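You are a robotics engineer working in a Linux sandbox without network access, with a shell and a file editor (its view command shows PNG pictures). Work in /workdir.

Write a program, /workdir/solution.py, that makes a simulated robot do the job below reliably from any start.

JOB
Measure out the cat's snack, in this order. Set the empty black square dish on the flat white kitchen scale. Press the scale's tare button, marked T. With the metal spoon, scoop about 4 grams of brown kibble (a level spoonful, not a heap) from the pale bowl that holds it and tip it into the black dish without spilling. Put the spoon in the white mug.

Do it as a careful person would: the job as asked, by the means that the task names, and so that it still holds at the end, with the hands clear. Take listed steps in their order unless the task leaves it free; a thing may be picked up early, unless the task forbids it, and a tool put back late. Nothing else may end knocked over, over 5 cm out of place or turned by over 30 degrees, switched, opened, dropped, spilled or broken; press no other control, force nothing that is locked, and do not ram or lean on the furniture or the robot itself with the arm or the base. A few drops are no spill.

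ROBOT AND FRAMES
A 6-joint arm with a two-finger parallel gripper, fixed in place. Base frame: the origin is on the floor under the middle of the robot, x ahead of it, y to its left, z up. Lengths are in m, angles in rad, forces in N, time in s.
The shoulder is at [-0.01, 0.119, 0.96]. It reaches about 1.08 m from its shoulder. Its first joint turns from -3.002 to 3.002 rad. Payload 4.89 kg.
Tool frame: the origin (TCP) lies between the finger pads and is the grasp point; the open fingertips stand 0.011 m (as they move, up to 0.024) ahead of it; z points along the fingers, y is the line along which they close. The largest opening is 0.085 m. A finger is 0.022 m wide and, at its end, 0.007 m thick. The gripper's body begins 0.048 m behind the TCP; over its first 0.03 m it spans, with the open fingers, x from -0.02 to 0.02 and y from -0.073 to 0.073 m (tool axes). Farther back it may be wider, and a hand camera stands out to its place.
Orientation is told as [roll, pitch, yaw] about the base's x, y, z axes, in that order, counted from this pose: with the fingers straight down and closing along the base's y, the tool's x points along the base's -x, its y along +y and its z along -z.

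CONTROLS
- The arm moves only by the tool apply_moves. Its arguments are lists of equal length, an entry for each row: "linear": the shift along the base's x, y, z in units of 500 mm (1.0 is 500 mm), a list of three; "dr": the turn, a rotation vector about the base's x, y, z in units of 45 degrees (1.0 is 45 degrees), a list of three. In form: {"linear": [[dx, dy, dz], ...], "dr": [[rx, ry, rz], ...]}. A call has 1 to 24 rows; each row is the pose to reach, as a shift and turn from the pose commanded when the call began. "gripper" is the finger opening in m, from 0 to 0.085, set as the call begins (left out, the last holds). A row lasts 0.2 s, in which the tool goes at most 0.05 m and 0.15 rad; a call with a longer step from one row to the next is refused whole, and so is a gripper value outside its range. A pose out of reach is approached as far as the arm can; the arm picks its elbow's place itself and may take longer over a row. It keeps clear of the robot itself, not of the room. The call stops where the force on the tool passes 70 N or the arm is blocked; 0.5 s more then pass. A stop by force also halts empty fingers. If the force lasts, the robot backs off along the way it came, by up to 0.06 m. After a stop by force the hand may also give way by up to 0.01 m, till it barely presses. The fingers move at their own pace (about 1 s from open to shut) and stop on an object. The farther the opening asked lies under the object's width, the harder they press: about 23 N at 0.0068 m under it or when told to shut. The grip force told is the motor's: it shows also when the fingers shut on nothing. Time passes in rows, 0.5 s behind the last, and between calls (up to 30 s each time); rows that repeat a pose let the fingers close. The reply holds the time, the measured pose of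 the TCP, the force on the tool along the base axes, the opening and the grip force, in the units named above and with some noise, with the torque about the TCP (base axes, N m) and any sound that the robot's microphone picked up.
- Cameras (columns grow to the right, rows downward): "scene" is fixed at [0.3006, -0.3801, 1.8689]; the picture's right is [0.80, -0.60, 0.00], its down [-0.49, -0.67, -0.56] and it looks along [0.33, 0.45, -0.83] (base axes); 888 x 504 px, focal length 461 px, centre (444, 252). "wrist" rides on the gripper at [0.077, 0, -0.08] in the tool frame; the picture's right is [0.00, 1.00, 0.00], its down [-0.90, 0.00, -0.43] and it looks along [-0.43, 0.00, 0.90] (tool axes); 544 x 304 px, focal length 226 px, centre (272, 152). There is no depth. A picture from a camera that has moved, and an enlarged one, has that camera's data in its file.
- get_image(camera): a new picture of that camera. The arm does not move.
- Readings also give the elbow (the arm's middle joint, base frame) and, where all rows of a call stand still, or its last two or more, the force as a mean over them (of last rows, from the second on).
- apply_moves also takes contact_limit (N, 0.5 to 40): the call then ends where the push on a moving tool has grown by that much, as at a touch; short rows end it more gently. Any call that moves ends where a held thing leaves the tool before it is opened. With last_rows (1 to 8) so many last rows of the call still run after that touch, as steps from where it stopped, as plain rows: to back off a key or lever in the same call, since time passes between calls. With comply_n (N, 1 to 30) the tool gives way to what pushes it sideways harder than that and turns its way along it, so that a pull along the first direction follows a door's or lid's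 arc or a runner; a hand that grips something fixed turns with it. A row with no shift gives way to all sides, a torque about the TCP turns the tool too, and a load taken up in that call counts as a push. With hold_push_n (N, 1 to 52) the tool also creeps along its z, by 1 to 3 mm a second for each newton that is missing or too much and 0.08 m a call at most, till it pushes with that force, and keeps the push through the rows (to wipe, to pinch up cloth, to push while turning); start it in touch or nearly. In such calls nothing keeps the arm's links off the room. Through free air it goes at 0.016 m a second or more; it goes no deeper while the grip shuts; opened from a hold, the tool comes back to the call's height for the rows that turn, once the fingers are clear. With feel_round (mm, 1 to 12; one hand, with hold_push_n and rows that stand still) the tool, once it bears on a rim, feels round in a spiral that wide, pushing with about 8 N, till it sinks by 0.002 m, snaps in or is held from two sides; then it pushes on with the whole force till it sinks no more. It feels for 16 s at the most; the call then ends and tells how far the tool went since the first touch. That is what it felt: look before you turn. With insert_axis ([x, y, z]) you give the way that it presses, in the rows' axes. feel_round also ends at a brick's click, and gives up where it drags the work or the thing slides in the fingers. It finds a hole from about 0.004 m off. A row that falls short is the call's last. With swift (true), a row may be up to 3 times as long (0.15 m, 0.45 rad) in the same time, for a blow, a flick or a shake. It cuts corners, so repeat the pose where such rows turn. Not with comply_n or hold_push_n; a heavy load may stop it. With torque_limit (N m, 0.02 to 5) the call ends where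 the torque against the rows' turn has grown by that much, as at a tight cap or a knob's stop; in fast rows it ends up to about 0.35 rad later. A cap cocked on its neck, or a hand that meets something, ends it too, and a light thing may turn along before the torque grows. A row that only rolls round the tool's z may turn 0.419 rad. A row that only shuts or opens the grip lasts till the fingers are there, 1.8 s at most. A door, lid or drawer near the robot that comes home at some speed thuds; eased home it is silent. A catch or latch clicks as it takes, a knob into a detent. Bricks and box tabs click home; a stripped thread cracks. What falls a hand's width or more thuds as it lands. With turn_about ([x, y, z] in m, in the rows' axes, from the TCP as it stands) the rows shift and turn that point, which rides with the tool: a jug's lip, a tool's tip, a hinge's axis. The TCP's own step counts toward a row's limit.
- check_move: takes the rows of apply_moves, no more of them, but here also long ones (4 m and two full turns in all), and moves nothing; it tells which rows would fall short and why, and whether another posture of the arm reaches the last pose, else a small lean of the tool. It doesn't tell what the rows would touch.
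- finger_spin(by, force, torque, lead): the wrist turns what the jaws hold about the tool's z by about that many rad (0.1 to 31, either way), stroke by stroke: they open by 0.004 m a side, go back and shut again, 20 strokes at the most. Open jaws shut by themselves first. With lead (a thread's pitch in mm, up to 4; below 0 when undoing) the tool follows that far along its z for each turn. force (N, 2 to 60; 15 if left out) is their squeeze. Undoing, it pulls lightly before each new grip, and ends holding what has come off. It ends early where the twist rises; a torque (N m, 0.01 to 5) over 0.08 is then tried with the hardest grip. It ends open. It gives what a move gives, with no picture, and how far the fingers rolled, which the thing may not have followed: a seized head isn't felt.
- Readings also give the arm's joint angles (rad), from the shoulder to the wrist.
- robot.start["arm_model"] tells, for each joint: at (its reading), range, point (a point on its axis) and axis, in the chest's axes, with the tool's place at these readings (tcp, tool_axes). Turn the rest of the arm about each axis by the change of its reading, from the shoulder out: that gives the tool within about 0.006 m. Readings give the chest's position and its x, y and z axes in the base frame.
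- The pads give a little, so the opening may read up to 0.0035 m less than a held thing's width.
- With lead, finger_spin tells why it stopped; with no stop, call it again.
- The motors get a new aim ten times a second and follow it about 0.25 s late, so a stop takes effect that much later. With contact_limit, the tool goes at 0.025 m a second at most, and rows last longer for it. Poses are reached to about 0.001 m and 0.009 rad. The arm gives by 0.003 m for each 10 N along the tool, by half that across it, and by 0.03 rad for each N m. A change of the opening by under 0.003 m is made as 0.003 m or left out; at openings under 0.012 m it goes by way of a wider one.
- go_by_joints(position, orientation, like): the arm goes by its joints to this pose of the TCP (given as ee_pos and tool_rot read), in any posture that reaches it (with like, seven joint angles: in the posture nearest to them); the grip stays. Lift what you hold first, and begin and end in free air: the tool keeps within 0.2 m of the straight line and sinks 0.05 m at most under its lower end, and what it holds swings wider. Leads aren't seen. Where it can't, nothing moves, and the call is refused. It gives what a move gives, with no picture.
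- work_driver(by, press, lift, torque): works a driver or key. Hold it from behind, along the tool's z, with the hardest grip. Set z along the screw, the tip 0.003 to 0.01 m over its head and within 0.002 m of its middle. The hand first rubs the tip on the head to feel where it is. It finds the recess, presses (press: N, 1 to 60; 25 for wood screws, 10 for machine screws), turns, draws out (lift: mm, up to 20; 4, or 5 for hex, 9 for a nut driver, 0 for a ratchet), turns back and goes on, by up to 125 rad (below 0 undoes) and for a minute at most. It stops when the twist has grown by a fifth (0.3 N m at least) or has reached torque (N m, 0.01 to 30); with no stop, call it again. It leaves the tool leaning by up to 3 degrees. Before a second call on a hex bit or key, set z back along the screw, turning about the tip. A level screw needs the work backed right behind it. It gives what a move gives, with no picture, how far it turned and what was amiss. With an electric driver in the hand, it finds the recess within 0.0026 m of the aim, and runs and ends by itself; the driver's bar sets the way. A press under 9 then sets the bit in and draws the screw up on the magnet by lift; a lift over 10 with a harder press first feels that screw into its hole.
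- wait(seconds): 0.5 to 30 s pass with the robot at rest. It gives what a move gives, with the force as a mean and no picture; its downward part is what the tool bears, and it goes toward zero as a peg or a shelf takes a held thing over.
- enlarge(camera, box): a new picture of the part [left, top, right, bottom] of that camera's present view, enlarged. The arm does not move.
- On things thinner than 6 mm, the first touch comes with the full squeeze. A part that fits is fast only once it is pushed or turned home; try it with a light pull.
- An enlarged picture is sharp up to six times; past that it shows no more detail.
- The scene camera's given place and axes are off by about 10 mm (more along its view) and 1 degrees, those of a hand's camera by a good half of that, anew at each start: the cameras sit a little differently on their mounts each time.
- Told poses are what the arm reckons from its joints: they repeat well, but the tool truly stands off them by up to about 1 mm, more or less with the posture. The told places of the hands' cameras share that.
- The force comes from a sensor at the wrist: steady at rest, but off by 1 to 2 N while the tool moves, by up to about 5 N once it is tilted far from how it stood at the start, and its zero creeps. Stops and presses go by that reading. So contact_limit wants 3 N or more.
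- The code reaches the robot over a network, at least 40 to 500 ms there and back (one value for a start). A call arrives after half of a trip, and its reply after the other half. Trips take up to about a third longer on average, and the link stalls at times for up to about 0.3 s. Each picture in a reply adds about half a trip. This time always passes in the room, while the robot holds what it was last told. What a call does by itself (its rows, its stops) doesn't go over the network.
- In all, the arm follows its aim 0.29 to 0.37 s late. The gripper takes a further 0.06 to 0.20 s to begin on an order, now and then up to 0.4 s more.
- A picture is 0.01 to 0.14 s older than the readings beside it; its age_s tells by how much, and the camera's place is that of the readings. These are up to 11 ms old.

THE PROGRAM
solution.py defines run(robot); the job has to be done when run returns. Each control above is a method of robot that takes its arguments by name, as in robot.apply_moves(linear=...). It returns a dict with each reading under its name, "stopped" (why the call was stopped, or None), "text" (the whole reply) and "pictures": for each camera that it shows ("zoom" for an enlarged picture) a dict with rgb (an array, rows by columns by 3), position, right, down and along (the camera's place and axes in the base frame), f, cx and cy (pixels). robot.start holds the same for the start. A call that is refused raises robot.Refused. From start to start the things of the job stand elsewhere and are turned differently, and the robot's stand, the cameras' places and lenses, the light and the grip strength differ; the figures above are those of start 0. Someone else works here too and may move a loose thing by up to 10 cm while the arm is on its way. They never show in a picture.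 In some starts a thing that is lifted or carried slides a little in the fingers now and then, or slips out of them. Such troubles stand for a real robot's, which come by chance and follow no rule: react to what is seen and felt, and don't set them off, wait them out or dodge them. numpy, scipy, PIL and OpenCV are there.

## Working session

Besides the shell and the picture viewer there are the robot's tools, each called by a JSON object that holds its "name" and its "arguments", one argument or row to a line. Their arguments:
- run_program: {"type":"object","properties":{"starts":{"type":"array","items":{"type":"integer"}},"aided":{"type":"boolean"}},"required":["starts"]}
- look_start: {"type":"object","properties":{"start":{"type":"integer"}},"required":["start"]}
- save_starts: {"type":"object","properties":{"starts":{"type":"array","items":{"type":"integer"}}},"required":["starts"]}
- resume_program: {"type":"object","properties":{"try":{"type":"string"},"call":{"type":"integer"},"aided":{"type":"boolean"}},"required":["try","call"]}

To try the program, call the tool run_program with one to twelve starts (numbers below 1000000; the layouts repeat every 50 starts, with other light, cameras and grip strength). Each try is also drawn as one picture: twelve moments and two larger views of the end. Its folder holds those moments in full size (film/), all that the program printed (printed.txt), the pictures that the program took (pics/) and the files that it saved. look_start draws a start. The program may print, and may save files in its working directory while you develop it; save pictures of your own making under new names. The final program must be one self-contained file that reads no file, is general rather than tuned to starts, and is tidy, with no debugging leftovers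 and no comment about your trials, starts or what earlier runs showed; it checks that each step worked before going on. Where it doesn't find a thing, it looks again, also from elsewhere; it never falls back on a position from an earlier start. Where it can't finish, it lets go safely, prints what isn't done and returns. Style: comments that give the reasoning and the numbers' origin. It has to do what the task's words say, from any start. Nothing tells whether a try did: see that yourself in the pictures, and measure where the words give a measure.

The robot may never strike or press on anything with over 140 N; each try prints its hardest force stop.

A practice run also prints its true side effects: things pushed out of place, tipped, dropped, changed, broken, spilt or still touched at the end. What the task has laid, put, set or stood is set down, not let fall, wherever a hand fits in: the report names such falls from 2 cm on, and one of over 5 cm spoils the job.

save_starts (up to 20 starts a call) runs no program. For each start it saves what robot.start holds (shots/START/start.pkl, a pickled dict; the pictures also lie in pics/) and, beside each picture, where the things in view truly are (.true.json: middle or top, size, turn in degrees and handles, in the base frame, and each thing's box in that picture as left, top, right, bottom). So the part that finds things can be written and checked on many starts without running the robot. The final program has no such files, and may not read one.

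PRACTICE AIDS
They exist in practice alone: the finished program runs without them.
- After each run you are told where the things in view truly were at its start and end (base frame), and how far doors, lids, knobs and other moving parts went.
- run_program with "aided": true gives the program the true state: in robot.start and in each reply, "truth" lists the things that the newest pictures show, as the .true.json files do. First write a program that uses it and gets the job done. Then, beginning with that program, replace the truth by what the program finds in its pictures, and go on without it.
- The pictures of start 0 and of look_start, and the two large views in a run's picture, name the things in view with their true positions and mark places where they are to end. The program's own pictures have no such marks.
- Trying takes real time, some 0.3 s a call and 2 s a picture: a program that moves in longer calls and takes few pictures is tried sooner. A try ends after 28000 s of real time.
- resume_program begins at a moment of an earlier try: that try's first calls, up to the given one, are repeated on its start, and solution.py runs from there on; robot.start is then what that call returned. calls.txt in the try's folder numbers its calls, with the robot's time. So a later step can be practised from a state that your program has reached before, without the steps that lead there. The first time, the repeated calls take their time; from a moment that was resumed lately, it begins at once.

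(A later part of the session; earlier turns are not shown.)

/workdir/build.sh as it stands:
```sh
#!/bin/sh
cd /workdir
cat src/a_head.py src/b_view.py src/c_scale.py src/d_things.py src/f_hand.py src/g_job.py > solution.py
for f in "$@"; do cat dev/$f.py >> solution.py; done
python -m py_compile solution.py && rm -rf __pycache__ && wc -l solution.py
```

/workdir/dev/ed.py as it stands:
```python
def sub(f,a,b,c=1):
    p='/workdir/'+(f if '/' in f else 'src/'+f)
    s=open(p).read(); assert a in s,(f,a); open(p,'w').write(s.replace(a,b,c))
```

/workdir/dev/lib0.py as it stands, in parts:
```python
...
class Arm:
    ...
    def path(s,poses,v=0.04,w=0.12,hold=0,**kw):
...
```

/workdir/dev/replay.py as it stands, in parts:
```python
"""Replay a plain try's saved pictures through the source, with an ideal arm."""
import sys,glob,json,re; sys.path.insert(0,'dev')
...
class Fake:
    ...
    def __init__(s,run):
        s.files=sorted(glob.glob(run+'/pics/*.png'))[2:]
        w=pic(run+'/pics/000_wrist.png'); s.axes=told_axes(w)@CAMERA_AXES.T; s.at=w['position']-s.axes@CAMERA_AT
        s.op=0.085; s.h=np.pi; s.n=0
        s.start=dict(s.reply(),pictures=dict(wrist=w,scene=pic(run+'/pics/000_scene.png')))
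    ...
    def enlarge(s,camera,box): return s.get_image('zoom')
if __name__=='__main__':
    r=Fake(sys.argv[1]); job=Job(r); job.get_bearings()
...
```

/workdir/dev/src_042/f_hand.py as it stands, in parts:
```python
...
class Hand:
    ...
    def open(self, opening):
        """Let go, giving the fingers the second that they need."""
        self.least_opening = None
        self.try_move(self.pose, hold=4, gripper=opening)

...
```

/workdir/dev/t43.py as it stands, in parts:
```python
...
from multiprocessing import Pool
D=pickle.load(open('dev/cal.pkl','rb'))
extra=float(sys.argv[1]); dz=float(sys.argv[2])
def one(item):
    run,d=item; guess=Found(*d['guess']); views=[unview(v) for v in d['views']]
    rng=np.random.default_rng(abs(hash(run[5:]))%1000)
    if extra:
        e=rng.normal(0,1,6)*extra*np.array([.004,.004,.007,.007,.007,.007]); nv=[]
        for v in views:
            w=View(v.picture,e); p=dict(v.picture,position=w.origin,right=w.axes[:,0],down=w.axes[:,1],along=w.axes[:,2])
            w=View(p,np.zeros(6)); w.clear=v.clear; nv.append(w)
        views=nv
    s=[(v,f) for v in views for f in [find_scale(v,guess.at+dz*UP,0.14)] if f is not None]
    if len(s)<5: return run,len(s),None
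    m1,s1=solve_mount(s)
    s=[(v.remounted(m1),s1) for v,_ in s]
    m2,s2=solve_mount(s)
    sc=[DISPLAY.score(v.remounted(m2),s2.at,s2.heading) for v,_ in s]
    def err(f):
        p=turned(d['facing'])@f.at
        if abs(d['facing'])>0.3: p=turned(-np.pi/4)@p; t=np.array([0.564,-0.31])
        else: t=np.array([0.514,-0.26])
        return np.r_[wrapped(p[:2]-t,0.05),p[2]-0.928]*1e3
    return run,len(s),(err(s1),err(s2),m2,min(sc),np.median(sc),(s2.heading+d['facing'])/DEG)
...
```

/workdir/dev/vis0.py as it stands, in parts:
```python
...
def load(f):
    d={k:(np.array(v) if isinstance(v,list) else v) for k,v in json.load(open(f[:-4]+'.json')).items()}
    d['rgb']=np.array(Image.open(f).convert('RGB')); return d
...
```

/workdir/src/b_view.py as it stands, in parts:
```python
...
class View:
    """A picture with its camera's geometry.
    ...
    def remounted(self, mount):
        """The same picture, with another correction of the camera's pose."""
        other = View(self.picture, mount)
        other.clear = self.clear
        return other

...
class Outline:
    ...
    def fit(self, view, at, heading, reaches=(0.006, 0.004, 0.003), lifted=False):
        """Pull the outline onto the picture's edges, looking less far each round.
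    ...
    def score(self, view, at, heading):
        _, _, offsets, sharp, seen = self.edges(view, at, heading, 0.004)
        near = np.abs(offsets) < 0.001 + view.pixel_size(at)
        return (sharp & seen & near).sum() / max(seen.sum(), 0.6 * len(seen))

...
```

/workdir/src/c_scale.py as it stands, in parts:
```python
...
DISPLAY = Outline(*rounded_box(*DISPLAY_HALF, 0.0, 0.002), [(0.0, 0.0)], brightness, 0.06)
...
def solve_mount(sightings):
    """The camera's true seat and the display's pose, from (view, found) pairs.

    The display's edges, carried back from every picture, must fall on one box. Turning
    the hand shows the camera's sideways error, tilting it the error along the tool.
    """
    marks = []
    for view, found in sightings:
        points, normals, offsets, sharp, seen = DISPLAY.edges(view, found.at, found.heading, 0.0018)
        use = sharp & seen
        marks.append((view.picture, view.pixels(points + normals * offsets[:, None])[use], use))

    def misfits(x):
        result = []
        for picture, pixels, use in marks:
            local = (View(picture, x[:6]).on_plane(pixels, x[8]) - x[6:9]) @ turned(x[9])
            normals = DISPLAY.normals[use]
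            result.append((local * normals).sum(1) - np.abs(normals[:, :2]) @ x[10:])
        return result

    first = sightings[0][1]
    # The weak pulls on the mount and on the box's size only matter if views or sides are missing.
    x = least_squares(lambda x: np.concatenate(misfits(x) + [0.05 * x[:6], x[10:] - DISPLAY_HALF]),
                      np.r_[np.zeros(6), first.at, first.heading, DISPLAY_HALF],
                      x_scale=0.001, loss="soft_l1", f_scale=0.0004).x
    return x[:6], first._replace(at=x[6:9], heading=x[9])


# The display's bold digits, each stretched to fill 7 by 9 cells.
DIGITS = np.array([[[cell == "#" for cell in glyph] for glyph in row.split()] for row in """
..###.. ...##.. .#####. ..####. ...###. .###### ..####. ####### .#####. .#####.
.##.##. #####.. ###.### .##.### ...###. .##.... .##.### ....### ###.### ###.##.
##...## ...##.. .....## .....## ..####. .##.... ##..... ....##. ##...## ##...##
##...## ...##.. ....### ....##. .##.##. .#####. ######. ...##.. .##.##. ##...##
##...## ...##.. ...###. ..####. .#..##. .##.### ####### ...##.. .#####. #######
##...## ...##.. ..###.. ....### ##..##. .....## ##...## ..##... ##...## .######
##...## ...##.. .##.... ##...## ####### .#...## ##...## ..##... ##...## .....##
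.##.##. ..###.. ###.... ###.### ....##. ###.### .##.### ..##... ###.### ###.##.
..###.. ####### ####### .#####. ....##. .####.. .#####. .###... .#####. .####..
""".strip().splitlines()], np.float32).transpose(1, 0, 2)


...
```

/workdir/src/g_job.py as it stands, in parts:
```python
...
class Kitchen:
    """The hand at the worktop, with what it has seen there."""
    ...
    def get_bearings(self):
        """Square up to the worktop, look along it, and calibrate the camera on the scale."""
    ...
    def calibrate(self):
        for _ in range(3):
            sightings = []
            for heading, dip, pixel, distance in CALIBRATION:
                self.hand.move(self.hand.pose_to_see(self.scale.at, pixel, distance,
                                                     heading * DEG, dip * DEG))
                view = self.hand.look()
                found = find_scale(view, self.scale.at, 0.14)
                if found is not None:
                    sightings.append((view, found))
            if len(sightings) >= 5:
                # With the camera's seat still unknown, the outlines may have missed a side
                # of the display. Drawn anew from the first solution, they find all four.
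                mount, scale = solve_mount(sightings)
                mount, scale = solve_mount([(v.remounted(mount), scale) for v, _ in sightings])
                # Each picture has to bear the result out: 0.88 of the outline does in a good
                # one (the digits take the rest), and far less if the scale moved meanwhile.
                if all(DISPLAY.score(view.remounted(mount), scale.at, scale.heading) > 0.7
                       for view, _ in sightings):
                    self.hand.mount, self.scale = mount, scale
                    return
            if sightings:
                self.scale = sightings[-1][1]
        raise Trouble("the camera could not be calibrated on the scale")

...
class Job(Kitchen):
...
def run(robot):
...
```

```bash
cd /workdir && python - <<'E'
import sys; sys.path.insert(0,'dev')
from ed import sub
sub('src/g_job.py','''            if len(sightings) >= 5:
                # With the camera's seat still unknown, the outlines may have missed a side
                # of the display. Drawn anew from the first solution, they find all four.
                mount, scale = solve_mount(sightings)
                mount, scale = solve_mount([(v.remounted(mount), scale) for v, _ in sightings])
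                # Each picture has to bear the result out: 0.88 of the outline does in a good
                # one (the digits take the rest), and far less if the scale moved meanwhile.
                if all(DISPLAY.score(view.remounted(mount), scale.at, scale.heading) > 0.7
                       for view, _ in sightings):
''','''            if len(sightings) >= 5:
                mount, scale = refined_mount(sightings)
                # A good fit bears out 0.88 of the outline (the digits take the rest); far
                # less means that the scale moved meanwhile.
                if scale.score > 0.7:
''')
sub('src/c_scale.py','''    return x[:6], first._replace(at=x[6:9], heading=x[9])
''','''    return x[:6], first._replace(at=x[6:9], heading=x[9])


def refined_mount(sightings):
    """The mount, and the scale with its score in the picture that suits it least.

    Through a wrong mount the display shows up to a fifth too large, and its outline can
    miss a side. So it is fitted anew through the first solution, and solved again.
    """
    mount, scale = solve_mount(sightings)
    views = [view.remounted(mount) for view, _ in sightings]
    mount, scale = solve_mount([(view, DISPLAY.fit(view, scale.at, scale.heading))
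                                for view in views])
    return mount, scale._replace(score=min(
        DISPLAY.score(view.remounted(mount), scale.at, scale.heading) for view in views))
''')
sub('dev/t43.py','''    s=[(v.remounted(m1),s1) for v,_ in s]
    m2,s2=solve_mount(s)
''','''    m2,s2=refined_mount(s)
''')
E
for a in "0 0" "0 -0.015" "0 -0.02" "1.5 0" "2 -0.005"; do echo "== $a"; python dev/t43.py $a | cut -c1-300; done
```

```text
== 0 0
too few: []
n views [ 0  0  0  0  0  0  0 68]
mean [-0.04  0.08  0.61] sd [0.52 0.49 0.39] max [1.06 1.4  0.98]
mean [-0.05  0.09  0.63] sd [0.52 0.49 0.38] max [1.12 1.38 0.95]
min score [0.86 0.87 0.87 0.87 0.87 0.87 0.87 0.87 0.87 0.87 0.87 0.88 0.88 0.88
 0.88] median 0.8928571428571429
mount sd [0.0039 0.003  0.0069 0.0052 0.0044 0.0063]
042_start41 7 [-0.6  0.1  0.4] [-0.6  0.   0.3] 0.88 0.1
== 0 -0.015
too few: []
n views [ 0  0  0  0  0  2  8 58]
mean [-0.07  0.    0.5 ] sd [0.56 0.68 0.95] max [1.6  3.39 6.38]
mean [-0.05  0.09  0.64] sd [0.51 0.49 0.4 ] max [1.12 1.38 0.97]
min score [0.86 0.87 0.87 0.87 0.87 0.87 0.87 0.87 0.87 0.87 0.87 0.87 0.87 0.88
 0.88] median 0.8928571428571429
mount sd [0.0039 0.003  0.0069 0.0051 0.0043 0.0063]
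042_start41 6 [-0.8  0.3 -1. ] [-0.6  0.1  0.6] 0.87 0.2
== 0 -0.02
too few: [('032_start28', 4), ('033_start36', 4), ('035_start233', 2), ('035_start33', 4), ('039_start333', 4), ('042_start41', 3), ('042_start43', 4), ('042_start46', 4)]
n views [ 0  0  1  1  6  3 13 44]
mean [-0.1  -0.19  0.28] sd [0.55 1.05 1.45] max [1.24 4.24 9.48]
mean [-0.05  0.09  0.6 ] sd [0.5  0.51 0.38] max [1.07 1.39 0.93]
min score [0.87 0.87 0.87 0.87 0.87 0.87 0.87 0.87 0.88 0.88 0.88 0.88 0.88 0.88
 0.88] median 0.8928571428571429
mount sd [0.0041 0.0028 0.0068 0.0053 0.0041 0.0063]
== 1.5 0
too few: []
n views [ 0  0  0  0  0  1  1 66]
mean [-0.05  0.04  0.58] sd [0.51 0.65 0.45] max [1.11 3.38 1.16]
mean [-0.05  0.09  0.64] sd [0.52 0.5  0.39] max [1.11 1.37 0.96]
min score [0.86 0.86 0.86 0.87 0.87 0.87 0.87 0.87 0.87 0.87 0.88 0.88 0.88 0.88
 0.88] median 0.8928571428571429
mount sd [0.0074 0.0061 0.0128 0.0116 0.0112 0.0131]
042_start41 7 [-0.6 -0.   0.4] [-0.6  0.   0.3] 0.86 0.1
== 2 -0.005
too few: [('030_start25', 1), ('033_start38', 3)]
n views [ 0  1  0  1  0  3  5 58]
mean [-0.08  0.06  0.43] sd [0.58 0.7  1.1 ] max [1.77 2.6  5.86]
mean [-0.03  0.11  0.61] sd [0.52 0.48 0.39] max [1.16 1.37 0.95]
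min score [0.86 0.87 0.87 0.87 0.87 0.87 0.87 0.87 0.87 0.87 0.88 0.88 0.88 0.88
 0.88] median 0.8928571428571429
mount sd [0.0066 0.0099 0.0152 0.0149 0.0141 0.0169]
042_start41 7 [-0.6  0.   0.3] [-0.6  0.   0.3] 0.88 0.1
```

```bash
cd /workdir && cat > dev/t44.py <<'E'
"""Survey + first display reading under extra camera errors."""
import sys; sys.path.insert(0,'dev')
import builtins, replay
from replay import *
from multiprocessing import Pool
extra=float(sys.argv[1]); pic0=replay.pic
class Stop(Exception): pass
def one(run):
    rng=np.random.default_rng(int(run[5:8])*1000+int(run.split('start')[1]))
    e=rng.normal(0,1,6)*extra*np.array([.004,.004,.007,.007,.007,.007])
    def pic(f):
        p=pic0(f)
        if 'scene' in f: return p
        w=View(p,e); return dict(p,position=w.origin,right=w.axes[:,0],down=w.axes[:,1],along=w.axes[:,2])
    replay.pic=pic
    def cal(self): raise Stop
    Kitchen.calibrate=cal
    builtins.print=lambda *a,**k:None
    r=Fake(run); n=len(r.files)
    r.start['pictures']['wrist']=pic0(run+'/pics/000_wrist.png')
    try: Job(r).get_bearings()
    except Stop: return run,n-len(r.files),e
    except Exception as x: return run,repr(x)[:60],e
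if __name__=='__main__':
    runs=list(pickle.load(open('dev/cal.pkl','rb')))
    with Pool(2) as p: out=p.map(one,runs)
    print([(r[5:],n,e.round(3)) for r,n,e in out if n!=4])
E
python dev/t44.py 0; python dev/t44.py 1; python dev/t44.py 2
```

```text
[]
[]
[]
```

```bash
cd /workdir && ./build.sh trace && awk 'length>100' src/*.py; git status 2>/dev/null | head -1; du -sh runs; df -h . | tail -1
```

```text
1621 solution.py
4.4G	runs
/dev/vda        252G  6.3G   75G   8% /
```

{"name": "run_program", "arguments": {
  "starts": [41,91,94,104,116,125,126,127,118,121,103,146]
}}

```text
start 41: the program ran to its end; ended at 431 s after 199 calls; force stops 0; side effects: none; picture: runs/043_start41/film.png
truly, at the start (base frame, m): feeder dish middle [0.638, -0.076, 0.932], turned 85.0 degrees; kitchen scale pan top [0.718, -0.26, 0.928], turned -90.0 degrees; kitchen scale tare button middle [0.614, -0.315, 0.929], slid to -0.0 (shut 0.0, open 0.002); dessert spoon middle [0.708, 0.396, 0.914], turned -23.0 degrees; cat bowl middle [0.649, 0.094, 0.932], turned -161.0 degrees; mug middle [0.866, 0.324, 0.96], turned -120.0 degrees
truly, at the end (base frame, m): feeder dish middle [0.719, -0.26, 0.95], turned 90.0 degrees; kitchen scale pan top [0.718, -0.26, 0.928], turned -90.0 degrees; kitchen scale tare button middle [0.614, -0.315, 0.929], slid to -0.0 (shut 0.0, open 0.002); dessert spoon middle [0.896, 0.336, 0.994], turned 6.0 degrees; cat bowl middle [0.649, 0.094, 0.932], turned -161.0 degrees; mug middle [0.866, 0.324, 0.96], turned -120.0 degrees; kitchen scale middle [0.7, -0.26, 0.919], turned -90.0 degrees; microwave door middle [0.848, -0.359, 1.046], turned to 0.0 degrees (shut 0.0, open 100.0); frother lid middle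 [0.835, -0.1, 1.098], turned -110.0 degrees; match box middle [0.92, -0.24, 1.184], turned -10.0 degrees; frothing jug middle [0.843, -0.078, 1.022], turned -110.0 degrees; milk frother start button middle [0.777, -0.079, 0.941], slid to -0.0 (shut 0.0, open 0.002); chocolate gift box middle [0.71, -0.49, 0.942], turned -94.0 degrees; milk frother middle [0.835, -0.1, 0.939], turned -110.0 degrees; microwave timer dial middle [0.82, -0.589, 1.004], turned to 0.0 degrees (shut 0.0, open 300.0); microwave turntable middle [1.001, -0.368, 0.958], turned to 0.0 degrees (shut 0.0, open 90.0)
truly, parts that move: kitchen scale tare button slides from 0 (shut) to 2 (open) mm: -0 at the start, -0 to 1.6 on the way, -0 at the end; kettle lid turns from 0 (shut) to 82 (open) degrees: -0 at the start, -0 to -0 on the way, -0 at the end; milk frother start button slides from 0 (shut) to 2 (open) mm: -0 at the start, -0 to -0 on the way, -0 at the end; washing machine program dial turns from 0 (shut) to 315 (open) degrees: 0 at the start, 0 to 0 on the way, 0 at the end; microwave door turns from 0 (shut) to 100 (open) degrees: 0 at the start, 0 to 0 on the way, 0 at the end; microwave power dial turns from 0 (shut) to 180 (open) degrees: 180 at the start, 180 to 180 on the way, 180 at the end; microwave turntable turns from 0 (shut) to 90 (open) degrees: 0 at the start, 0 to 0 on the way, 0 at the end; microwave timer dial turns from 0 (shut) to 300 (open) degrees: 0 at the start, 0 to 0 on the way, 0 at the end
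Looking again: the held thing slipped out.
Looking again: the spoon has swung down in the fingers.
Done: the scale shows 4 g, and the spoon is in the mug.
counts [8, 2]

start 91: the program ran to its end; ended at 243 s after 127 calls; force stops 0; side effects: none; picture: runs/043_start91/film.png
truly, at the start (base frame, m): feeder dish middle [0.638, -0.076, 0.932], turned 85.0 degrees; kitchen scale pan top [0.718, -0.26, 0.928], turned -90.0 degrees; kitchen scale tare button middle [0.614, -0.315, 0.929], slid to -0.0 (shut 0.0, open 0.002); dessert spoon middle [0.708, 0.396, 0.914], turned -23.0 degrees; cat bowl middle [0.649, 0.094, 0.932], turned -161.0 degrees; mug middle [0.866, 0.324, 0.96], turned -120.0 degrees
truly, at the end (base frame, m): feeder dish middle [0.719, -0.26, 0.95], turned 90.0 degrees; kitchen scale pan top [0.718, -0.26, 0.928], turned -90.0 degrees; kitchen scale tare button middle [0.614, -0.315, 0.929], slid to -0.0 (shut 0.0, open 0.002); dessert spoon middle [0.896, 0.336, 0.994], turned -1.0 degrees; cat bowl middle [0.649, 0.094, 0.932], turned -161.0 degrees; mug middle [0.866, 0.324, 0.96], turned -120.0 degrees; kitchen scale middle [0.7, -0.26, 0.919], turned -90.0 degrees; microwave door middle [0.848, -0.359, 1.046], turned to 0.0 degrees (shut 0.0, open 100.0); frother lid middle [0.835, -0.1, 1.098], turned -110.0 degrees; match box middle [0.92, -0.24, 1.184], turned -10.0 degrees; frothing jug middle [0.843, -0.078, 1.022], turned -110.0 degrees; milk frother start button middle [0.777, -0.079, 0.941], slid to -0.0 (shut 0.0, open 0.002); chocolate gift box middle [0.71, -0.49, 0.942], turned -94.0 degrees; milk frother middle [0.835, -0.1, 0.939], turned -110.0 degrees; microwave power dial middle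 [0.82, -0.589, 1.097], turned to 180.0 degrees (shut 0.0, open 180.0); microwave timer dial middle [0.82, -0.589, 1.004], turned to 0.0 degrees (shut 0.0, open 300.0)
truly, parts that move: kitchen scale tare button slides from 0 (shut) to 2 (open) mm: -0 at the start, -0 to 1 on the way, -0 at the end; kettle lid turns from 0 (shut) to 82 (open) degrees: -0 at the start, -0 to -0 on the way, -0 at the end; milk frother start button slides from 0 (shut) to 2 (open) mm: -0 at the start, -0 to -0 on the way, -0 at the end; washing machine program dial turns from 0 (shut) to 315 (open) degrees: 0 at the start, 0 to 0 on the way, 0 at the end; microwave door turns from 0 (shut) to 100 (open) degrees: 0 at the start, 0 to 0 on the way, 0 at the end; microwave power dial turns from 0 (shut) to 180 (open) degrees: 180 at the start, 180 to 180 on the way, 180 at the end; microwave turntable turns from 0 (shut) to 90 (open) degrees: 0 at the start, 0 to 0 on the way, 0 at the end; microwave timer dial turns from 0 (shut) to 300 (open) degrees: 0 at the start, 0 to 0 on the way, 0 at the end
Done: the scale shows 4 g, and the spoon is in the mug.
counts [7, 8]

start 94: the program ran to its end; ended at 217 s after 117 calls; force stops 0; side effects: none; picture: runs/043_start94/film.png
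truly, at the start (base frame, m): feeder dish middle [0.576, -0.119, 0.932], turned -127.0 degrees; kitchen scale pan top [0.668, -0.31, 0.928], turned -90.0 degrees; kitchen scale tare button middle [0.564, -0.365, 0.929], slid to -0.0 (shut 0.0, open 0.002); dessert spoon middle [0.604, 0.366, 0.914], turned -110.0 degrees; cat bowl middle [0.608, 0.06, 0.932], turned 34.0 degrees; mug middle [0.816, 0.274, 0.96], turned -120.0 degrees
truly, at the end (base frame, m): feeder dish middle [0.669, -0.31, 0.95], turned -90.0 degrees; kitchen scale pan top [0.668, -0.31, 0.928], turned -90.0 degrees; kitchen scale tare button middle [0.564, -0.365, 0.929], slid to -0.0 (shut 0.0, open 0.002); dessert spoon middle [0.846, 0.284, 0.994], turned -44.0 degrees; cat bowl middle [0.608, 0.06, 0.932], turned 34.0 degrees; mug middle [0.816, 0.274, 0.96], turned -120.0 degrees; kitchen scale middle [0.65, -0.31, 0.919], turned -90.0 degrees; microwave door middle [0.798, -0.409, 1.046], turned to 0.0 degrees (shut 0.0, open 100.0); frother lid middle [0.785, -0.15, 1.098], turned -110.0 degrees; match box middle [0.87, -0.29, 1.184], turned -10.0 degrees; frothing jug middle [0.793, -0.128, 1.022], turned -110.0 degrees; milk frother start button middle [0.727, -0.129, 0.941], slid to -0.0 (shut 0.0, open 0.002); chocolate gift box middle [0.66, -0.54, 0.942], turned -94.0 degrees; milk frother middle [0.785, -0.15, 0.939], turned -110.0 degrees; microwave power dial middle [0.77, -0.639, 1.097], turned to 180.0 degrees (shut 0.0, open 180.0); microwave timer dial middle [0.77, -0.639, 1.004], turned to 0.0 degrees (shut 0.0, open 300.0)
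truly, parts that move: kitchen scale tare button slides from 0 (shut) to 2 (open) mm: -0 at the start, -0 to 1.4 on the way, -0 at the end; kettle lid turns from 0 (shut) to 82 (open) degrees: -0 at the start, -0 to -0 on the way, -0 at the end; milk frother start button slides from 0 (shut) to 2 (open) mm: -0 at the start, -0 to -0 on the way, -0 at the end; washing machine soap drawer slides from 0 (shut) to 200 (open) mm: 0 at the start, 0 to 0 on the way, 0 at the end; microwave door turns from 0 (shut) to 100 (open) degrees: 0 at the start, 0 to 0 on the way, 0 at the end; microwave power dial turns from 0 (shut) to 180 (open) degrees: 180 at the start, 180 to 180 on the way, 180 at the end; microwave timer dial turns from 0 (shut) to 300 (open) degrees: 0 at the start, 0 to 0 on the way, 0 at the end; microwave turntable turns from 0 (shut) to 90 (open) degrees: 0 at the start, 0 to 0 on the way, 0 at the end
Done: the scale shows 4 g, and the spoon is in the mug.
counts [8]

start 104: the program ran to its end; ended at 305 s after 178 calls; force stops 0; side effects: none; picture: runs/043_start104/film.png
truly, at the start (base frame, m): feeder dish middle [0.592, -0.066, 0.932], turned -162.0 degrees; kitchen scale pan top [0.668, -0.31, 0.928], turned -90.0 degrees; dessert spoon middle [0.603, 0.329, 0.914], turned 1.0 degrees; cat bowl middle [0.62, 0.122, 0.932], turned 19.0 degrees; mug middle [0.816, 0.274, 0.96], turned -120.0 degrees
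truly, at the end (base frame, m): feeder dish middle [0.667, -0.308, 0.95], turned -180.0 degrees; kitchen scale pan top [0.668, -0.31, 0.928], turned -90.0 degrees; kitchen scale tare button middle [0.564, -0.365, 0.929], slid to -0.0 (shut 0.0, open 0.002); dessert spoon middle [0.844, 0.281, 0.992], turned 61.0 degrees; cat bowl middle [0.62, 0.122, 0.932], turned 19.0 degrees; mug middle [0.816, 0.274, 0.96], turned -120.0 degrees; kitchen scale middle [0.65, -0.31, 0.919], turned -90.0 degrees; microwave door middle [0.798, -0.409, 1.046], turned to 0.0 degrees (shut 0.0, open 100.0); frother lid middle [0.785, -0.15, 1.098], turned -110.0 degrees; match box middle [0.87, -0.29, 1.184], turned -10.0 degrees; frothing jug middle [0.793, -0.128, 1.022], turned -110.0 degrees; milk frother start button middle [0.727, -0.129, 0.941], slid to -0.0 (shut 0.0, open 0.002); chocolate gift box middle [0.66, -0.54, 0.942], turned -94.0 degrees; milk frother middle [0.785, -0.15, 0.939], turned -110.0 degrees; microwave power dial middle [0.77, -0.639, 1.097], turned to 180.0 degrees (shut 0.0, open 180.0); microwave timer dial middle [0.77, -0.639, 1.004], turned to 0.0 degrees (shut 0.0, open 300.0)
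truly, parts that move: kettle lid turns from 0 (shut) to 82 (open) degrees: -0 at the start, -0 to -0 on the way, -0 at the end; milk frother start button slides from 0 (shut) to 2 (open) mm: -0 at the start, -0 to -0 on the way, -0 at the end; washing machine soap drawer slides from 0 (shut) to 200 (open) mm: 0 at the start, 0 to 0 on the way, 0 at the end; kitchen scale tare button slides from 0 (shut) to 2 (open) mm: -0 at the start, -0 to 1.5 on the way, -0 at the end; microwave door turns from 0 (shut) to 100 (open) degrees: 0 at the start, 0 to 0 on the way, 0 at the end; microwave power dial turns from 0 (shut) to 180 (open) degrees: 180 at the start, 180 to 180 on the way, 180 at the end; microwave turntable turns from 0 (shut) to 90 (open) degrees: 0 at the start, 0 to 0 on the way, 0 at the end; microwave timer dial turns from 0 (shut) to 300 (open) degrees: 0 at the start, 0 to 0 on the way, 0 at the end
Done: the scale shows 4 g, and the spoon is in the mug.
counts [7, 10, 6, 3, 9]

start 116: the program ran to its end; ended at 357 s after 187 calls; force stops 0; side effects: none; picture: runs/043_start116/film.png
truly, at the start (base frame, m): feeder dish middle [0.612, -0.144, 0.932], turned 100.0 degrees; kitchen scale pan top [0.668, -0.31, 0.928], turned -90.0 degrees; kitchen scale tare button middle [0.564, -0.365, 0.929], slid to -0.0 (shut 0.0, open 0.002); dessert spoon middle [0.577, 0.384, 0.914], turned -35.0 degrees; cat bowl middle [0.629, 0.04, 0.932], turned -96.0 degrees; mug middle [0.816, 0.274, 0.96], turned -120.0 degrees
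truly, at the end (base frame, m): feeder dish middle [0.668, -0.31, 0.95], turned 90.0 degrees; kitchen scale pan top [0.668, -0.31, 0.928], turned -90.0 degrees; kitchen scale tare button middle [0.564, -0.365, 0.929], slid to -0.0 (shut 0.0, open 0.002); dessert spoon middle [0.844, 0.281, 0.992], turned 62.0 degrees; cat bowl middle [0.629, 0.04, 0.932], turned -96.0 degrees; mug middle [0.816, 0.274, 0.96], turned -120.0 degrees; kitchen scale middle [0.65, -0.31, 0.919], turned -90.0 degrees; microwave door middle [0.798, -0.409, 1.046], turned to 0.0 degrees (shut 0.0, open 100.0); frother lid middle [0.785, -0.15, 1.098], turned -110.0 degrees; match box middle [0.87, -0.29, 1.184], turned -10.0 degrees; frothing jug middle [0.793, -0.128, 1.022], turned -110.0 degrees; milk frother start button middle [0.727, -0.129, 0.941], slid to -0.0 (shut 0.0, open 0.002); chocolate gift box middle [0.66, -0.54, 0.942], turned -94.0 degrees; milk frother middle [0.785, -0.15, 0.939], turned -110.0 degrees; microwave power dial middle [0.77, -0.639, 1.097], turned to 180.0 degrees (shut 0.0, open 180.0); microwave timer dial middle [0.77, -0.639, 1.004], turned to 0.0 degrees (shut 0.0, open 300.0)
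truly, parts that move: kitchen scale tare button slides from 0 (shut) to 2 (open) mm: -0 at the start, -0 to 1 on the way, -0 at the end; kettle lid turns from 0 (shut) to 82 (open) degrees: -0 at the start, -0 to -0 on the way, -0 at the end; milk frother start button slides from 0 (shut) to 2 (open) mm: -0 at the start, -0 to -0 on the way, -0 at the end; washing machine soap drawer slides from 0 (shut) to 200 (open) mm: 0 at the start, 0 to 0 on the way, 0 at the end; microwave door turns from 0 (shut) to 100 (open) degrees: 0 at the start, 0 to 0 on the way, 0 at the end; microwave power dial turns from 0 (shut) to 180 (open) degrees: 180 at the start, 180 to 180 on the way, 180 at the end; microwave turntable turns from 0 (shut) to 90 (open) degrees: 0 at the start, 0 to 0 on the way, 0 at the end; microwave timer dial turns from 0 (shut) to 300 (open) degrees: 0 at the start, 0 to 0 on the way, 0 at the end
Done: the scale shows 4 g, and the spoon is in the mug.
counts [6, 7, 10, 7, 11, 12, 11, 8]

start 125: the program ran to its end; ended at 223 s after 117 calls; force stops 0; side effects: none; picture: runs/043_start125/film.png
truly, at the start (base frame, m): feeder dish middle [0.529, -0.095, 0.932], turned -63.0 degrees; kitchen scale pan top [0.618, -0.26, 0.928], turned -90.0 degrees; kitchen scale tare button middle [0.514, -0.315, 0.929], slid to -0.0 (shut 0.0, open 0.002); dessert spoon middle [0.618, 0.417, 0.914], turned -168.0 degrees; cat bowl middle [0.565, 0.162, 0.932], turned 129.0 degrees; mug middle [0.766, 0.324, 0.96], turned -120.0 degrees; frother lid middle [0.735, -0.1, 1.098], turned -110.0 degrees
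truly, at the end (base frame, m): feeder dish middle [0.62, -0.26, 0.95], turned -90.0 degrees; kitchen scale pan top [0.618, -0.26, 0.928], turned -90.0 degrees; kitchen scale tare button middle [0.514, -0.315, 0.929], slid to -0.0 (shut 0.0, open 0.002); dessert spoon middle [0.796, 0.336, 0.994], turned 4.0 degrees; cat bowl middle [0.565, 0.162, 0.932], turned 129.0 degrees; mug middle [0.766, 0.324, 0.96], turned -120.0 degrees; kitchen scale middle [0.6, -0.26, 0.919], turned -90.0 degrees; microwave door middle [0.748, -0.359, 1.046], turned to 0.0 degrees (shut 0.0, open 100.0); frother lid middle [0.735, -0.1, 1.098], turned -110.0 degrees; match box middle [0.82, -0.24, 1.184], turned -10.0 degrees; frothing jug middle [0.743, -0.078, 1.022], turned -110.0 degrees; milk frother start button middle [0.677, -0.079, 0.941], slid to -0.0 (shut 0.0, open 0.002); chocolate gift box middle [0.61, -0.49, 0.942], turned -94.0 degrees; milk frother middle [0.735, -0.1, 0.939], turned -110.0 degrees; microwave power dial middle [0.72, -0.589, 1.097], turned to 180.0 degrees (shut 0.0, open 180.0); microwave timer dial middle [0.72, -0.589, 1.004], turned to 0.0 degrees (shut 0.0, open 300.0)
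truly, parts that move: kitchen scale tare button slides from 0 (shut) to 2 (open) mm: -0 at the start, -0 to 1.2 on the way, -0 at the end; kettle lid turns from 0 (shut) to 82 (open) degrees: -0 at the start, -0 to -0 on the way, -0 at the end; kettle switch turns from 0 (shut) to 14 (open) degrees: 0 at the start, 0 to 0 on the way, 0 at the end; dishwasher start button slides from 0 (shut) to 2 (open) mm: -0 at the start, -0 to -0 on the way, -0 at the end; milk frother start button slides from 0 (shut) to 2 (open) mm: -0 at the start, -0 to -0 on the way, -0 at the end; washing machine soap drawer slides from 0 (shut) to 200 (open) mm: 0 at the start, 0 to 0 on the way, 0 at the end; microwave door turns from 0 (shut) to 100 (open) degrees: 0 at the start, 0 to 0 on the way, 0 at the end; microwave power dial turns from 0 (shut) to 180 (open) degrees: 180 at the start, 180 to 180 on the way, 180 at the end
Done: the scale shows 4 g, and the spoon is in the mug.
counts [9]

start 126: the program ran to its end; ended at 217 s after 117 calls; force stops 0; side effects: none; picture: runs/043_start126/film.png
truly, at the start (base frame, m): feeder dish middle [0.552, -0.081, 0.932], turned -42.0 degrees; kitchen scale pan top [0.618, -0.31, 0.928], turned -90.0 degrees; kitchen scale tare button middle [0.514, -0.365, 0.929], slid to -0.0 (shut 0.0, open 0.002); dessert spoon middle [0.638, 0.323, 0.914], turned -164.0 degrees; cat bowl middle [0.555, 0.119, 0.932], turned -39.0 degrees; mug middle [0.766, 0.274, 0.96], turned -120.0 degrees; frother lid middle [0.735, -0.15, 1.098], turned -110.0 degrees; kitchen scale middle [0.6, -0.31, 0.919], turned -90.0 degrees; frothing jug middle [0.743, -0.128, 1.022], turned -110.0 degrees; milk frother start button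 middle [0.677, -0.129, 0.941], slid to -0.0 (shut 0.0, open 0.002); match box middle [0.82, -0.29, 1.184], turned -10.0 degrees; microwave door middle [0.748, -0.409, 1.046], turned to 0.0 degrees (shut 0.0, open 100.0); milk frother middle [0.735, -0.15, 0.939], turned -110.0 degrees
truly, at the end (base frame, m): feeder dish middle [0.618, -0.31, 0.95], turned 0.0 degrees; kitchen scale pan top [0.618, -0.31, 0.928], turned -90.0 degrees; kitchen scale tare button middle [0.514, -0.365, 0.929], slid to -0.0 (shut 0.0, open 0.002); dessert spoon middle [0.796, 0.286, 0.995], turned 3.0 degrees; cat bowl middle [0.555, 0.119, 0.932], turned -39.0 degrees; mug middle [0.766, 0.274, 0.96], turned -120.0 degrees; kitchen scale middle [0.6, -0.31, 0.919], turned -90.0 degrees; microwave door middle [0.748, -0.409, 1.046], turned to 0.0 degrees (shut 0.0, open 100.0); frother lid middle [0.735, -0.15, 1.098], turned -110.0 degrees; match box middle [0.82, -0.29, 1.184], turned -10.0 degrees; frothing jug middle [0.743, -0.128, 1.022], turned -110.0 degrees; milk frother start button middle [0.677, -0.129, 0.941], slid to -0.0 (shut 0.0, open 0.002); chocolate gift box middle [0.61, -0.54, 0.942], turned -94.0 degrees; milk frother middle [0.735, -0.15, 0.939], turned -110.0 degrees; microwave power dial middle [0.72, -0.639, 1.097], turned to 180.0 degrees (shut 0.0, open 180.0); microwave timer dial middle [0.72, -0.639, 1.004], turned to 0.0 degrees (shut 0.0, open 300.0)
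truly, parts that move: kitchen scale tare button slides from 0 (shut) to 2 (open) mm: -0 at the start, -0 to 0.9 on the way, -0 at the end; milk frother start button slides from 0 (shut) to 2 (open) mm: -0 at the start, -0 to -0 on the way, -0 at the end; microwave door turns from 0 (shut) to 100 (open) degrees: 0 at the start, 0 to 0 on the way, 0 at the end; kettle lid turns from 0 (shut) to 82 (open) degrees: -0 at the start, -0 to -0 on the way, -0 at the end; kettle switch turns from 0 (shut) to 14 (open) degrees: 0 at the start, 0 to 0 on the way, 0 at the end; microwave power dial turns from 0 (shut) to 180 (open) degrees: 180 at the start, 180 to 180 on the way, 180 at the end; microwave timer dial turns from 0 (shut) to 300 (open) degrees: 0 at the start, 0 to 0 on the way, 0 at the end; microwave turntable turns from 0 (shut) to 90 (open) degrees: 0 at the start, 0 to 0 on the way, 0 at the end
Done: the scale shows 4 g, and the spoon is in the mug.
counts [9]

start 127: the program ran to its end; ended at 211 s after 127 calls; force stops 0; side effects: none; picture: runs/043_start127/film.png
truly, at the start (base frame, m): feeder dish middle [0.604, -0.078, 0.932], turned 71.0 degrees; kitchen scale pan top [0.668, -0.31, 0.928], turned -90.0 degrees; kitchen scale tare button middle [0.564, -0.365, 0.929], slid to -0.0 (shut 0.0, open 0.002); dessert spoon middle [0.598, 0.384, 0.914], turned -163.0 degrees; cat bowl middle [0.582, 0.106, 0.932], turned -84.0 degrees; mug middle [0.816, 0.274, 0.96], turned -120.0 degrees
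truly, at the end (base frame, m): feeder dish middle [0.67, -0.31, 0.95], turned 90.0 degrees; kitchen scale pan top [0.668, -0.31, 0.928], turned -90.0 degrees; kitchen scale tare button middle [0.564, -0.365, 0.929], slid to -0.0 (shut 0.0, open 0.002); dessert spoon middle [0.846, 0.286, 0.995], turned 5.0 degrees; cat bowl middle [0.582, 0.106, 0.932], turned -84.0 degrees; mug middle [0.816, 0.274, 0.96], turned -120.0 degrees; kitchen scale middle [0.65, -0.31, 0.919], turned -90.0 degrees; microwave door middle [0.798, -0.409, 1.046], turned to 0.0 degrees (shut 0.0, open 100.0); frother lid middle [0.785, -0.15, 1.098], turned -110.0 degrees; match box middle [0.87, -0.29, 1.184], turned -10.0 degrees; frothing jug middle [0.793, -0.128, 1.022], turned -110.0 degrees; milk frother start button middle [0.727, -0.129, 0.941], slid to -0.0 (shut 0.0, open 0.002); chocolate gift box middle [0.66, -0.54, 0.942], turned -94.0 degrees; milk frother middle [0.785, -0.15, 0.939], turned -110.0 degrees; microwave power dial middle [0.77, -0.639, 1.097], turned to 180.0 degrees (shut 0.0, open 180.0); microwave timer dial middle [0.77, -0.639, 1.004], turned to 0.0 degrees (shut 0.0, open 300.0)
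truly, parts that move: kitchen scale tare button slides from 0 (shut) to 2 (open) mm: -0 at the start, -0 to 1.2 on the way, -0 at the end; kettle lid turns from 0 (shut) to 82 (open) degrees: -0 at the start, -0 to -0 on the way, -0 at the end; milk frother start button slides from 0 (shut) to 2 (open) mm: -0 at the start, -0 to -0 on the way, -0 at the end; washing machine soap drawer slides from 0 (shut) to 200 (open) mm: 0 at the start, 0 to 0 on the way, 0 at the end; microwave door turns from 0 (shut) to 100 (open) degrees: 0 at the start, 0 to 0 on the way, 0 at the end; microwave power dial turns from 0 (shut) to 180 (open) degrees: 180 at the start, 180 to 180 on the way, 180 at the end; microwave turntable turns from 0 (shut) to 90 (open) degrees: 0 at the start, 0 to 0 on the way, 0 at the end; microwave timer dial turns from 0 (shut) to 300 (open) degrees: 0 at the start, 0 to 0 on the way, 0 at the end
Done: the scale shows 4 g, and the spoon is in the mug.
counts [7, 9]

start 118: the program ran to its end; ended at 224 s after 118 calls; force stops 0; side effects: none; picture: runs/043_start118/film.png
truly, at the start (base frame, m): feeder dish middle [0.577, -0.032, 0.932], turned -22.0 degrees; kitchen scale pan top [0.668, -0.26, 0.928], turned -90.0 degrees; kitchen scale tare button middle [0.564, -0.315, 0.929], slid to -0.0 (shut 0.0, open 0.002); dessert spoon middle [0.63, 0.27, 0.914], turned -90.0 degrees; cat bowl middle [0.576, 0.166, 0.932], turned -7.0 degrees; mug middle [0.816, 0.324, 0.96], turned -120.0 degrees; kitchen scale middle [0.65, -0.26, 0.919], turned -90.0 degrees; chocolate gift box middle [0.66, -0.49, 0.942], turned -94.0 degrees
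truly, at the end (base frame, m): feeder dish middle [0.668, -0.26, 0.95], turned 0.0 degrees; kitchen scale pan top [0.668, -0.26, 0.928], turned -90.0 degrees; kitchen scale tare button middle [0.564, -0.315, 0.929], slid to -0.0 (shut 0.0, open 0.002); dessert spoon middle [0.846, 0.335, 0.994], turned 10.0 degrees; cat bowl middle [0.576, 0.166, 0.932], turned -7.0 degrees; mug middle [0.816, 0.324, 0.96], turned -120.0 degrees; kitchen scale middle [0.65, -0.26, 0.919], turned -90.0 degrees; microwave door middle [0.798, -0.359, 1.046], turned to 0.0 degrees (shut 0.0, open 100.0); frother lid middle [0.785, -0.1, 1.098], turned -110.0 degrees; match box middle [0.87, -0.24, 1.184], turned -10.0 degrees; frothing jug middle [0.793, -0.078, 1.022], turned -110.0 degrees; milk frother start button middle [0.727, -0.079, 0.941], slid to -0.0 (shut 0.0, open 0.002); chocolate gift box middle [0.66, -0.49, 0.942], turned -94.0 degrees; milk frother middle [0.785, -0.1, 0.939], turned -110.0 degrees; microwave timer dial middle [0.77, -0.588, 1.004], turned to 0.0 degrees (shut 0.0, open 300.0); washing machine power button middle [0.566, -0.219, 0.748], slid to -0.0 (shut 0.0, open 0.002)
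truly, parts that move: kitchen scale tare button slides from 0 (shut) to 2 (open) mm: -0 at the start, -0 to 1 on the way, -0 at the end; kettle lid turns from 0 (shut) to 82 (open) degrees: -0 at the start, -0 to -0 on the way, -0 at the end; milk frother start button slides from 0 (shut) to 2 (open) mm: -0 at the start, -0 to -0 on the way, -0 at the end; washing machine program dial turns from 0 (shut) to 315 (open) degrees: 0 at the start, 0 to 0 on the way, 0 at the end; washing machine soap drawer slides from 0 (shut) to 200 (open) mm: 0 at the start, 0 to 0 on the way, 0 at the end; microwave door turns from 0 (shut) to 100 (open) degrees: 0 at the start, 0 to 0 on the way, 0 at the end; microwave power dial turns from 0 (shut) to 180 (open) degrees: 180 at the start, 180 to 180 on the way, 180 at the end; microwave timer dial turns from 0 (shut) to 300 (open) degrees: 0 at the start, 0 to 0 on the way, 0 at the end
Done: the scale shows 4 g, and the spoon is in the mug.
counts [9]

start 121: the program ran to its end; ended at 206 s after 117 calls; force stops 0; side effects: none; picture: runs/043_start121/film.png
truly, at the start (base frame, m): feeder dish middle [0.531, -0.085, 0.932], turned -93.0 degrees; kitchen scale pan top [0.618, -0.31, 0.928], turned -90.0 degrees; kitchen scale tare button middle [0.514, -0.365, 0.929], slid to -0.0 (shut 0.0, open 0.002); dessert spoon middle [0.553, 0.235, 0.914], turned 97.0 degrees; cat bowl middle [0.566, 0.094, 0.932], turned -130.0 degrees; mug middle [0.766, 0.274, 0.96], turned -120.0 degrees; kitchen scale middle [0.6, -0.31, 0.919], turned -90.0 degrees; frother lid middle [0.735, -0.15, 1.098], turned -110.0 degrees
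truly, at the end (base frame, m): feeder dish middle [0.619, -0.31, 0.95], turned -90.0 degrees; kitchen scale pan top [0.618, -0.31, 0.928], turned -90.0 degrees; kitchen scale tare button middle [0.514, -0.365, 0.929], slid to -0.0 (shut 0.0, open 0.002); dessert spoon middle [0.797, 0.287, 0.995], turned -10.0 degrees; cat bowl middle [0.566, 0.094, 0.932], turned -130.0 degrees; mug middle [0.766, 0.274, 0.96], turned -120.0 degrees; kitchen scale middle [0.6, -0.31, 0.919], turned -90.0 degrees; microwave door middle [0.748, -0.409, 1.046], turned to 0.0 degrees (shut 0.0, open 100.0); frother lid middle [0.735, -0.15, 1.098], turned -110.0 degrees; match box middle [0.82, -0.29, 1.184], turned -10.0 degrees; frothing jug middle [0.743, -0.128, 1.022], turned -110.0 degrees; milk frother start button middle [0.677, -0.129, 0.941], slid to -0.0 (shut 0.0, open 0.002); chocolate gift box middle [0.61, -0.54, 0.942], turned -94.0 degrees; milk frother middle [0.735, -0.15, 0.939], turned -110.0 degrees; microwave power dial middle [0.72, -0.638, 1.097], turned to 180.0 degrees (shut 0.0, open 180.0); microwave timer dial middle [0.72, -0.638, 1.004], turned to 0.0 degrees (shut 0.0, open 300.0)
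truly, parts that move: kitchen scale tare button slides from 0 (shut) to 2 (open) mm: -0 at the start, -0 to 1 on the way, -0 at the end; kettle lid turns from 0 (shut) to 82 (open) degrees: -0 at the start, -0 to -0 on the way, -0 at the end; kettle switch turns from 0 (shut) to 14 (open) degrees: 0 at the start, 0 to 0 on the way, 0 at the end; milk frother start button slides from 0 (shut) to 2 (open) mm: -0 at the start, -0 to -0 on the way, -0 at the end; washing machine soap drawer slides from 0 (shut) to 200 (open) mm: 0 at the start, 0 to 0 on the way, 0 at the end; microwave door turns from 0 (shut) to 100 (open) degrees: 0 at the start, 0 to 0 on the way, 0 at the end; microwave power dial turns from 0 (shut) to 180 (open) degrees: 180 at the start, 180 to 180 on the way, 180 at the end; washing machine program dial turns from 0 (shut) to 315 (open) degrees: 0 at the start, 0 to 0 on the way, 0 at the end
Done: the scale shows 4 g, and the spoon is in the mug.
counts [9]

start 103: the program ran to its end; ended at 233 s after 139 calls; force stops 0; side effects: none; picture: runs/043_start103/film.png
truly, at the start (base frame, m): feeder dish middle [0.564, -0.173, 0.932], turned -32.0 degrees; kitchen scale pan top [0.618, -0.36, 0.928], turned -90.0 degrees; kitchen scale tare button middle [0.514, -0.415, 0.929], slid to -0.0 (shut 0.0, open 0.002); dessert spoon middle [0.567, 0.205, 0.914], turned 126.0 degrees; cat bowl middle [0.526, 0.029, 0.932], turned -101.0 degrees; mug middle [0.766, 0.224, 0.96], turned -120.0 degrees; frother lid middle [0.735, -0.2, 1.098], turned -110.0 degrees; kettle lid middle [0.818, 0.068, 1.125], turned to -0.0 degrees (shut 0.0, open 82.0); frothing jug middle [0.743, -0.178, 1.022], turned -110.0 degrees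; milk frother start button middle [0.677, -0.179, 0.941], slid to -0.0 (shut 0.0, open 0.002)
truly, at the end (base frame, m): feeder dish middle [0.618, -0.359, 0.95], turned 0.0 degrees; kitchen scale pan top [0.618, -0.36, 0.928], turned -90.0 degrees; kitchen scale tare button middle [0.514, -0.415, 0.929], slid to -0.0 (shut 0.0, open 0.002); dessert spoon middle [0.796, 0.236, 0.994], turned -4.0 degrees; cat bowl middle [0.526, 0.029, 0.932], turned -101.0 degrees; mug middle [0.766, 0.224, 0.96], turned -120.0 degrees; kitchen scale middle [0.6, -0.36, 0.919], turned -90.0 degrees; microwave door middle [0.748, -0.459, 1.046], turned to 0.0 degrees (shut 0.0, open 100.0); frother lid middle [0.735, -0.2, 1.098], turned -110.0 degrees; match box middle [0.82, -0.34, 1.184], turned -10.0 degrees; frothing jug middle [0.743, -0.178, 1.022], turned -110.0 degrees; milk frother start button middle [0.677, -0.179, 0.941], slid to -0.0 (shut 0.0, open 0.002); chocolate gift box middle [0.61, -0.59, 0.942], turned -94.0 degrees; milk frother middle [0.735, -0.2, 0.939], turned -110.0 degrees; microwave timer dial middle [0.72, -0.688, 1.004], turned to 0.0 degrees (shut 0.0, open 300.0); popcorn bag middle [0.93, -0.497, 1.212]
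truly, parts that move: kitchen scale tare button slides from 0 (shut) to 2 (open) mm: -0 at the start, -0 to 1.6 on the way, -0 at the end; kettle lid turns from 0 (shut) to 82 (open) degrees: -0 at the start, -0 to -0 on the way, -0 at the end; milk frother start button slides from 0 (shut) to 2 (open) mm: -0 at the start, -0 to -0 on the way, -0 at the end; kettle switch turns from 0 (shut) to 14 (open) degrees: 0 at the start, 0 to 0 on the way, 0 at the end; microwave door turns from 0 (shut) to 100 (open) degrees: 0 at the start, 0 to 0 on the way, 0 at the end; microwave timer dial turns from 0 (shut) to 300 (open) degrees: 0 at the start, 0 to 0 on the way, 0 at the end; microwave turntable turns from 0 (shut) to 90 (open) degrees: 0 at the start, 0 to 0 on the way, 0 at the end; dishwasher program dial turns from 0 (shut) to 240 (open) degrees: 0 at the start, 0 to 0 on the way, 0 at the end
Looking again: the spoon is not where it was.
Done: the scale shows 4 g, and the spoon is in the mug.
counts [8]

start 146: the program ran to its end; ended at 218 s after 128 calls; force stops 0; side effects: none; picture: runs/043_start146/film.png
truly, at the start (base frame, m): feeder dish middle [0.628, -0.103, 0.932], turned -74.0 degrees; kitchen scale pan top [0.668, -0.31, 0.928], turned -90.0 degrees; kitchen scale tare button middle [0.564, -0.365, 0.929], slid to -0.0 (shut 0.0, open 0.002); dessert spoon middle [0.65, 0.363, 0.914], turned -12.0 degrees; cat bowl middle [0.615, 0.093, 0.932], turned -124.0 degrees; mug middle [0.816, 0.274, 0.96], turned -120.0 degrees; frother lid middle [0.785, -0.15, 1.098], turned -110.0 degrees; frothing jug middle [0.793, -0.128, 1.022], turned -110.0 degrees; kitchen scale middle [0.65, -0.31, 0.919], turned -90.0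 degrees; milk frother start button middle [0.727, -0.129, 0.941], slid to -0.0 (shut 0.0, open 0.002); match box middle [0.87, -0.29, 1.184], turned -10.0 degrees
truly, at the end (base frame, m): feeder dish middle [0.669, -0.31, 0.95], turned -90.0 degrees; kitchen scale pan top [0.668, -0.31, 0.928], turned -90.0 degrees; kitchen scale tare button middle [0.564, -0.365, 0.929], slid to -0.0 (shut 0.0, open 0.002); dessert spoon middle [0.847, 0.286, 0.995], turned -22.0 degrees; cat bowl middle [0.615, 0.093, 0.932], turned -124.0 degrees; mug middle [0.816, 0.274, 0.96], turned -120.0 degrees; kitchen scale middle [0.65, -0.31, 0.919], turned -90.0 degrees; microwave door middle [0.798, -0.409, 1.046], turned to 0.0 degrees (shut 0.0, open 100.0); frother lid middle [0.785, -0.15, 1.098], turned -110.0 degrees; match box middle [0.87, -0.29, 1.184], turned -10.0 degrees; frothing jug middle [0.793, -0.128, 1.022], turned -110.0 degrees; milk frother start button middle [0.727, -0.129, 0.941], slid to -0.0 (shut 0.0, open 0.002); chocolate gift box middle [0.66, -0.54, 0.942], turned -94.0 degrees; milk frother middle [0.785, -0.15, 0.939], turned -110.0 degrees; microwave power dial middle [0.77, -0.639, 1.097], turned to 180.0 degrees (shut 0.0, open 180.0); microwave timer dial middle [0.77, -0.639, 1.004], turned to 0.0 degrees (shut 0.0, open 300.0)
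truly, parts that move: kitchen scale tare button slides from 0 (shut) to 2 (open) mm: -0 at the start, -0 to 1.5 on the way, -0 at the end; milk frother start button slides from 0 (shut) to 2 (open) mm: -0 at the start, -0 to -0 on the way, -0 at the end; kettle lid turns from 0 (shut) to 82 (open) degrees: -0 at the start, -0 to -0 on the way, -0 at the end; dishwasher start button slides from 0 (shut) to 2 (open) mm: -0 at the start, -0 to -0 on the way, -0 at the end; washing machine soap drawer slides from 0 (shut) to 200 (open) mm: 0 at the start, 0 to 0 on the way, 0 at the end; microwave door turns from 0 (shut) to 100 (open) degrees: 0 at the start, 0 to 0 on the way, 0 at the end; microwave power dial turns from 0 (shut) to 180 (open) degrees: 180 at the start, 180 to 180 on the way, 180 at the end; washing machine program dial turns from 0 (shut) to 315 (open) degrees: 0 at the start, 0 to 0 on the way, 0 at the end
Done: the scale shows 4 g, and the spoon is in the mug.
counts [7, 8]
```

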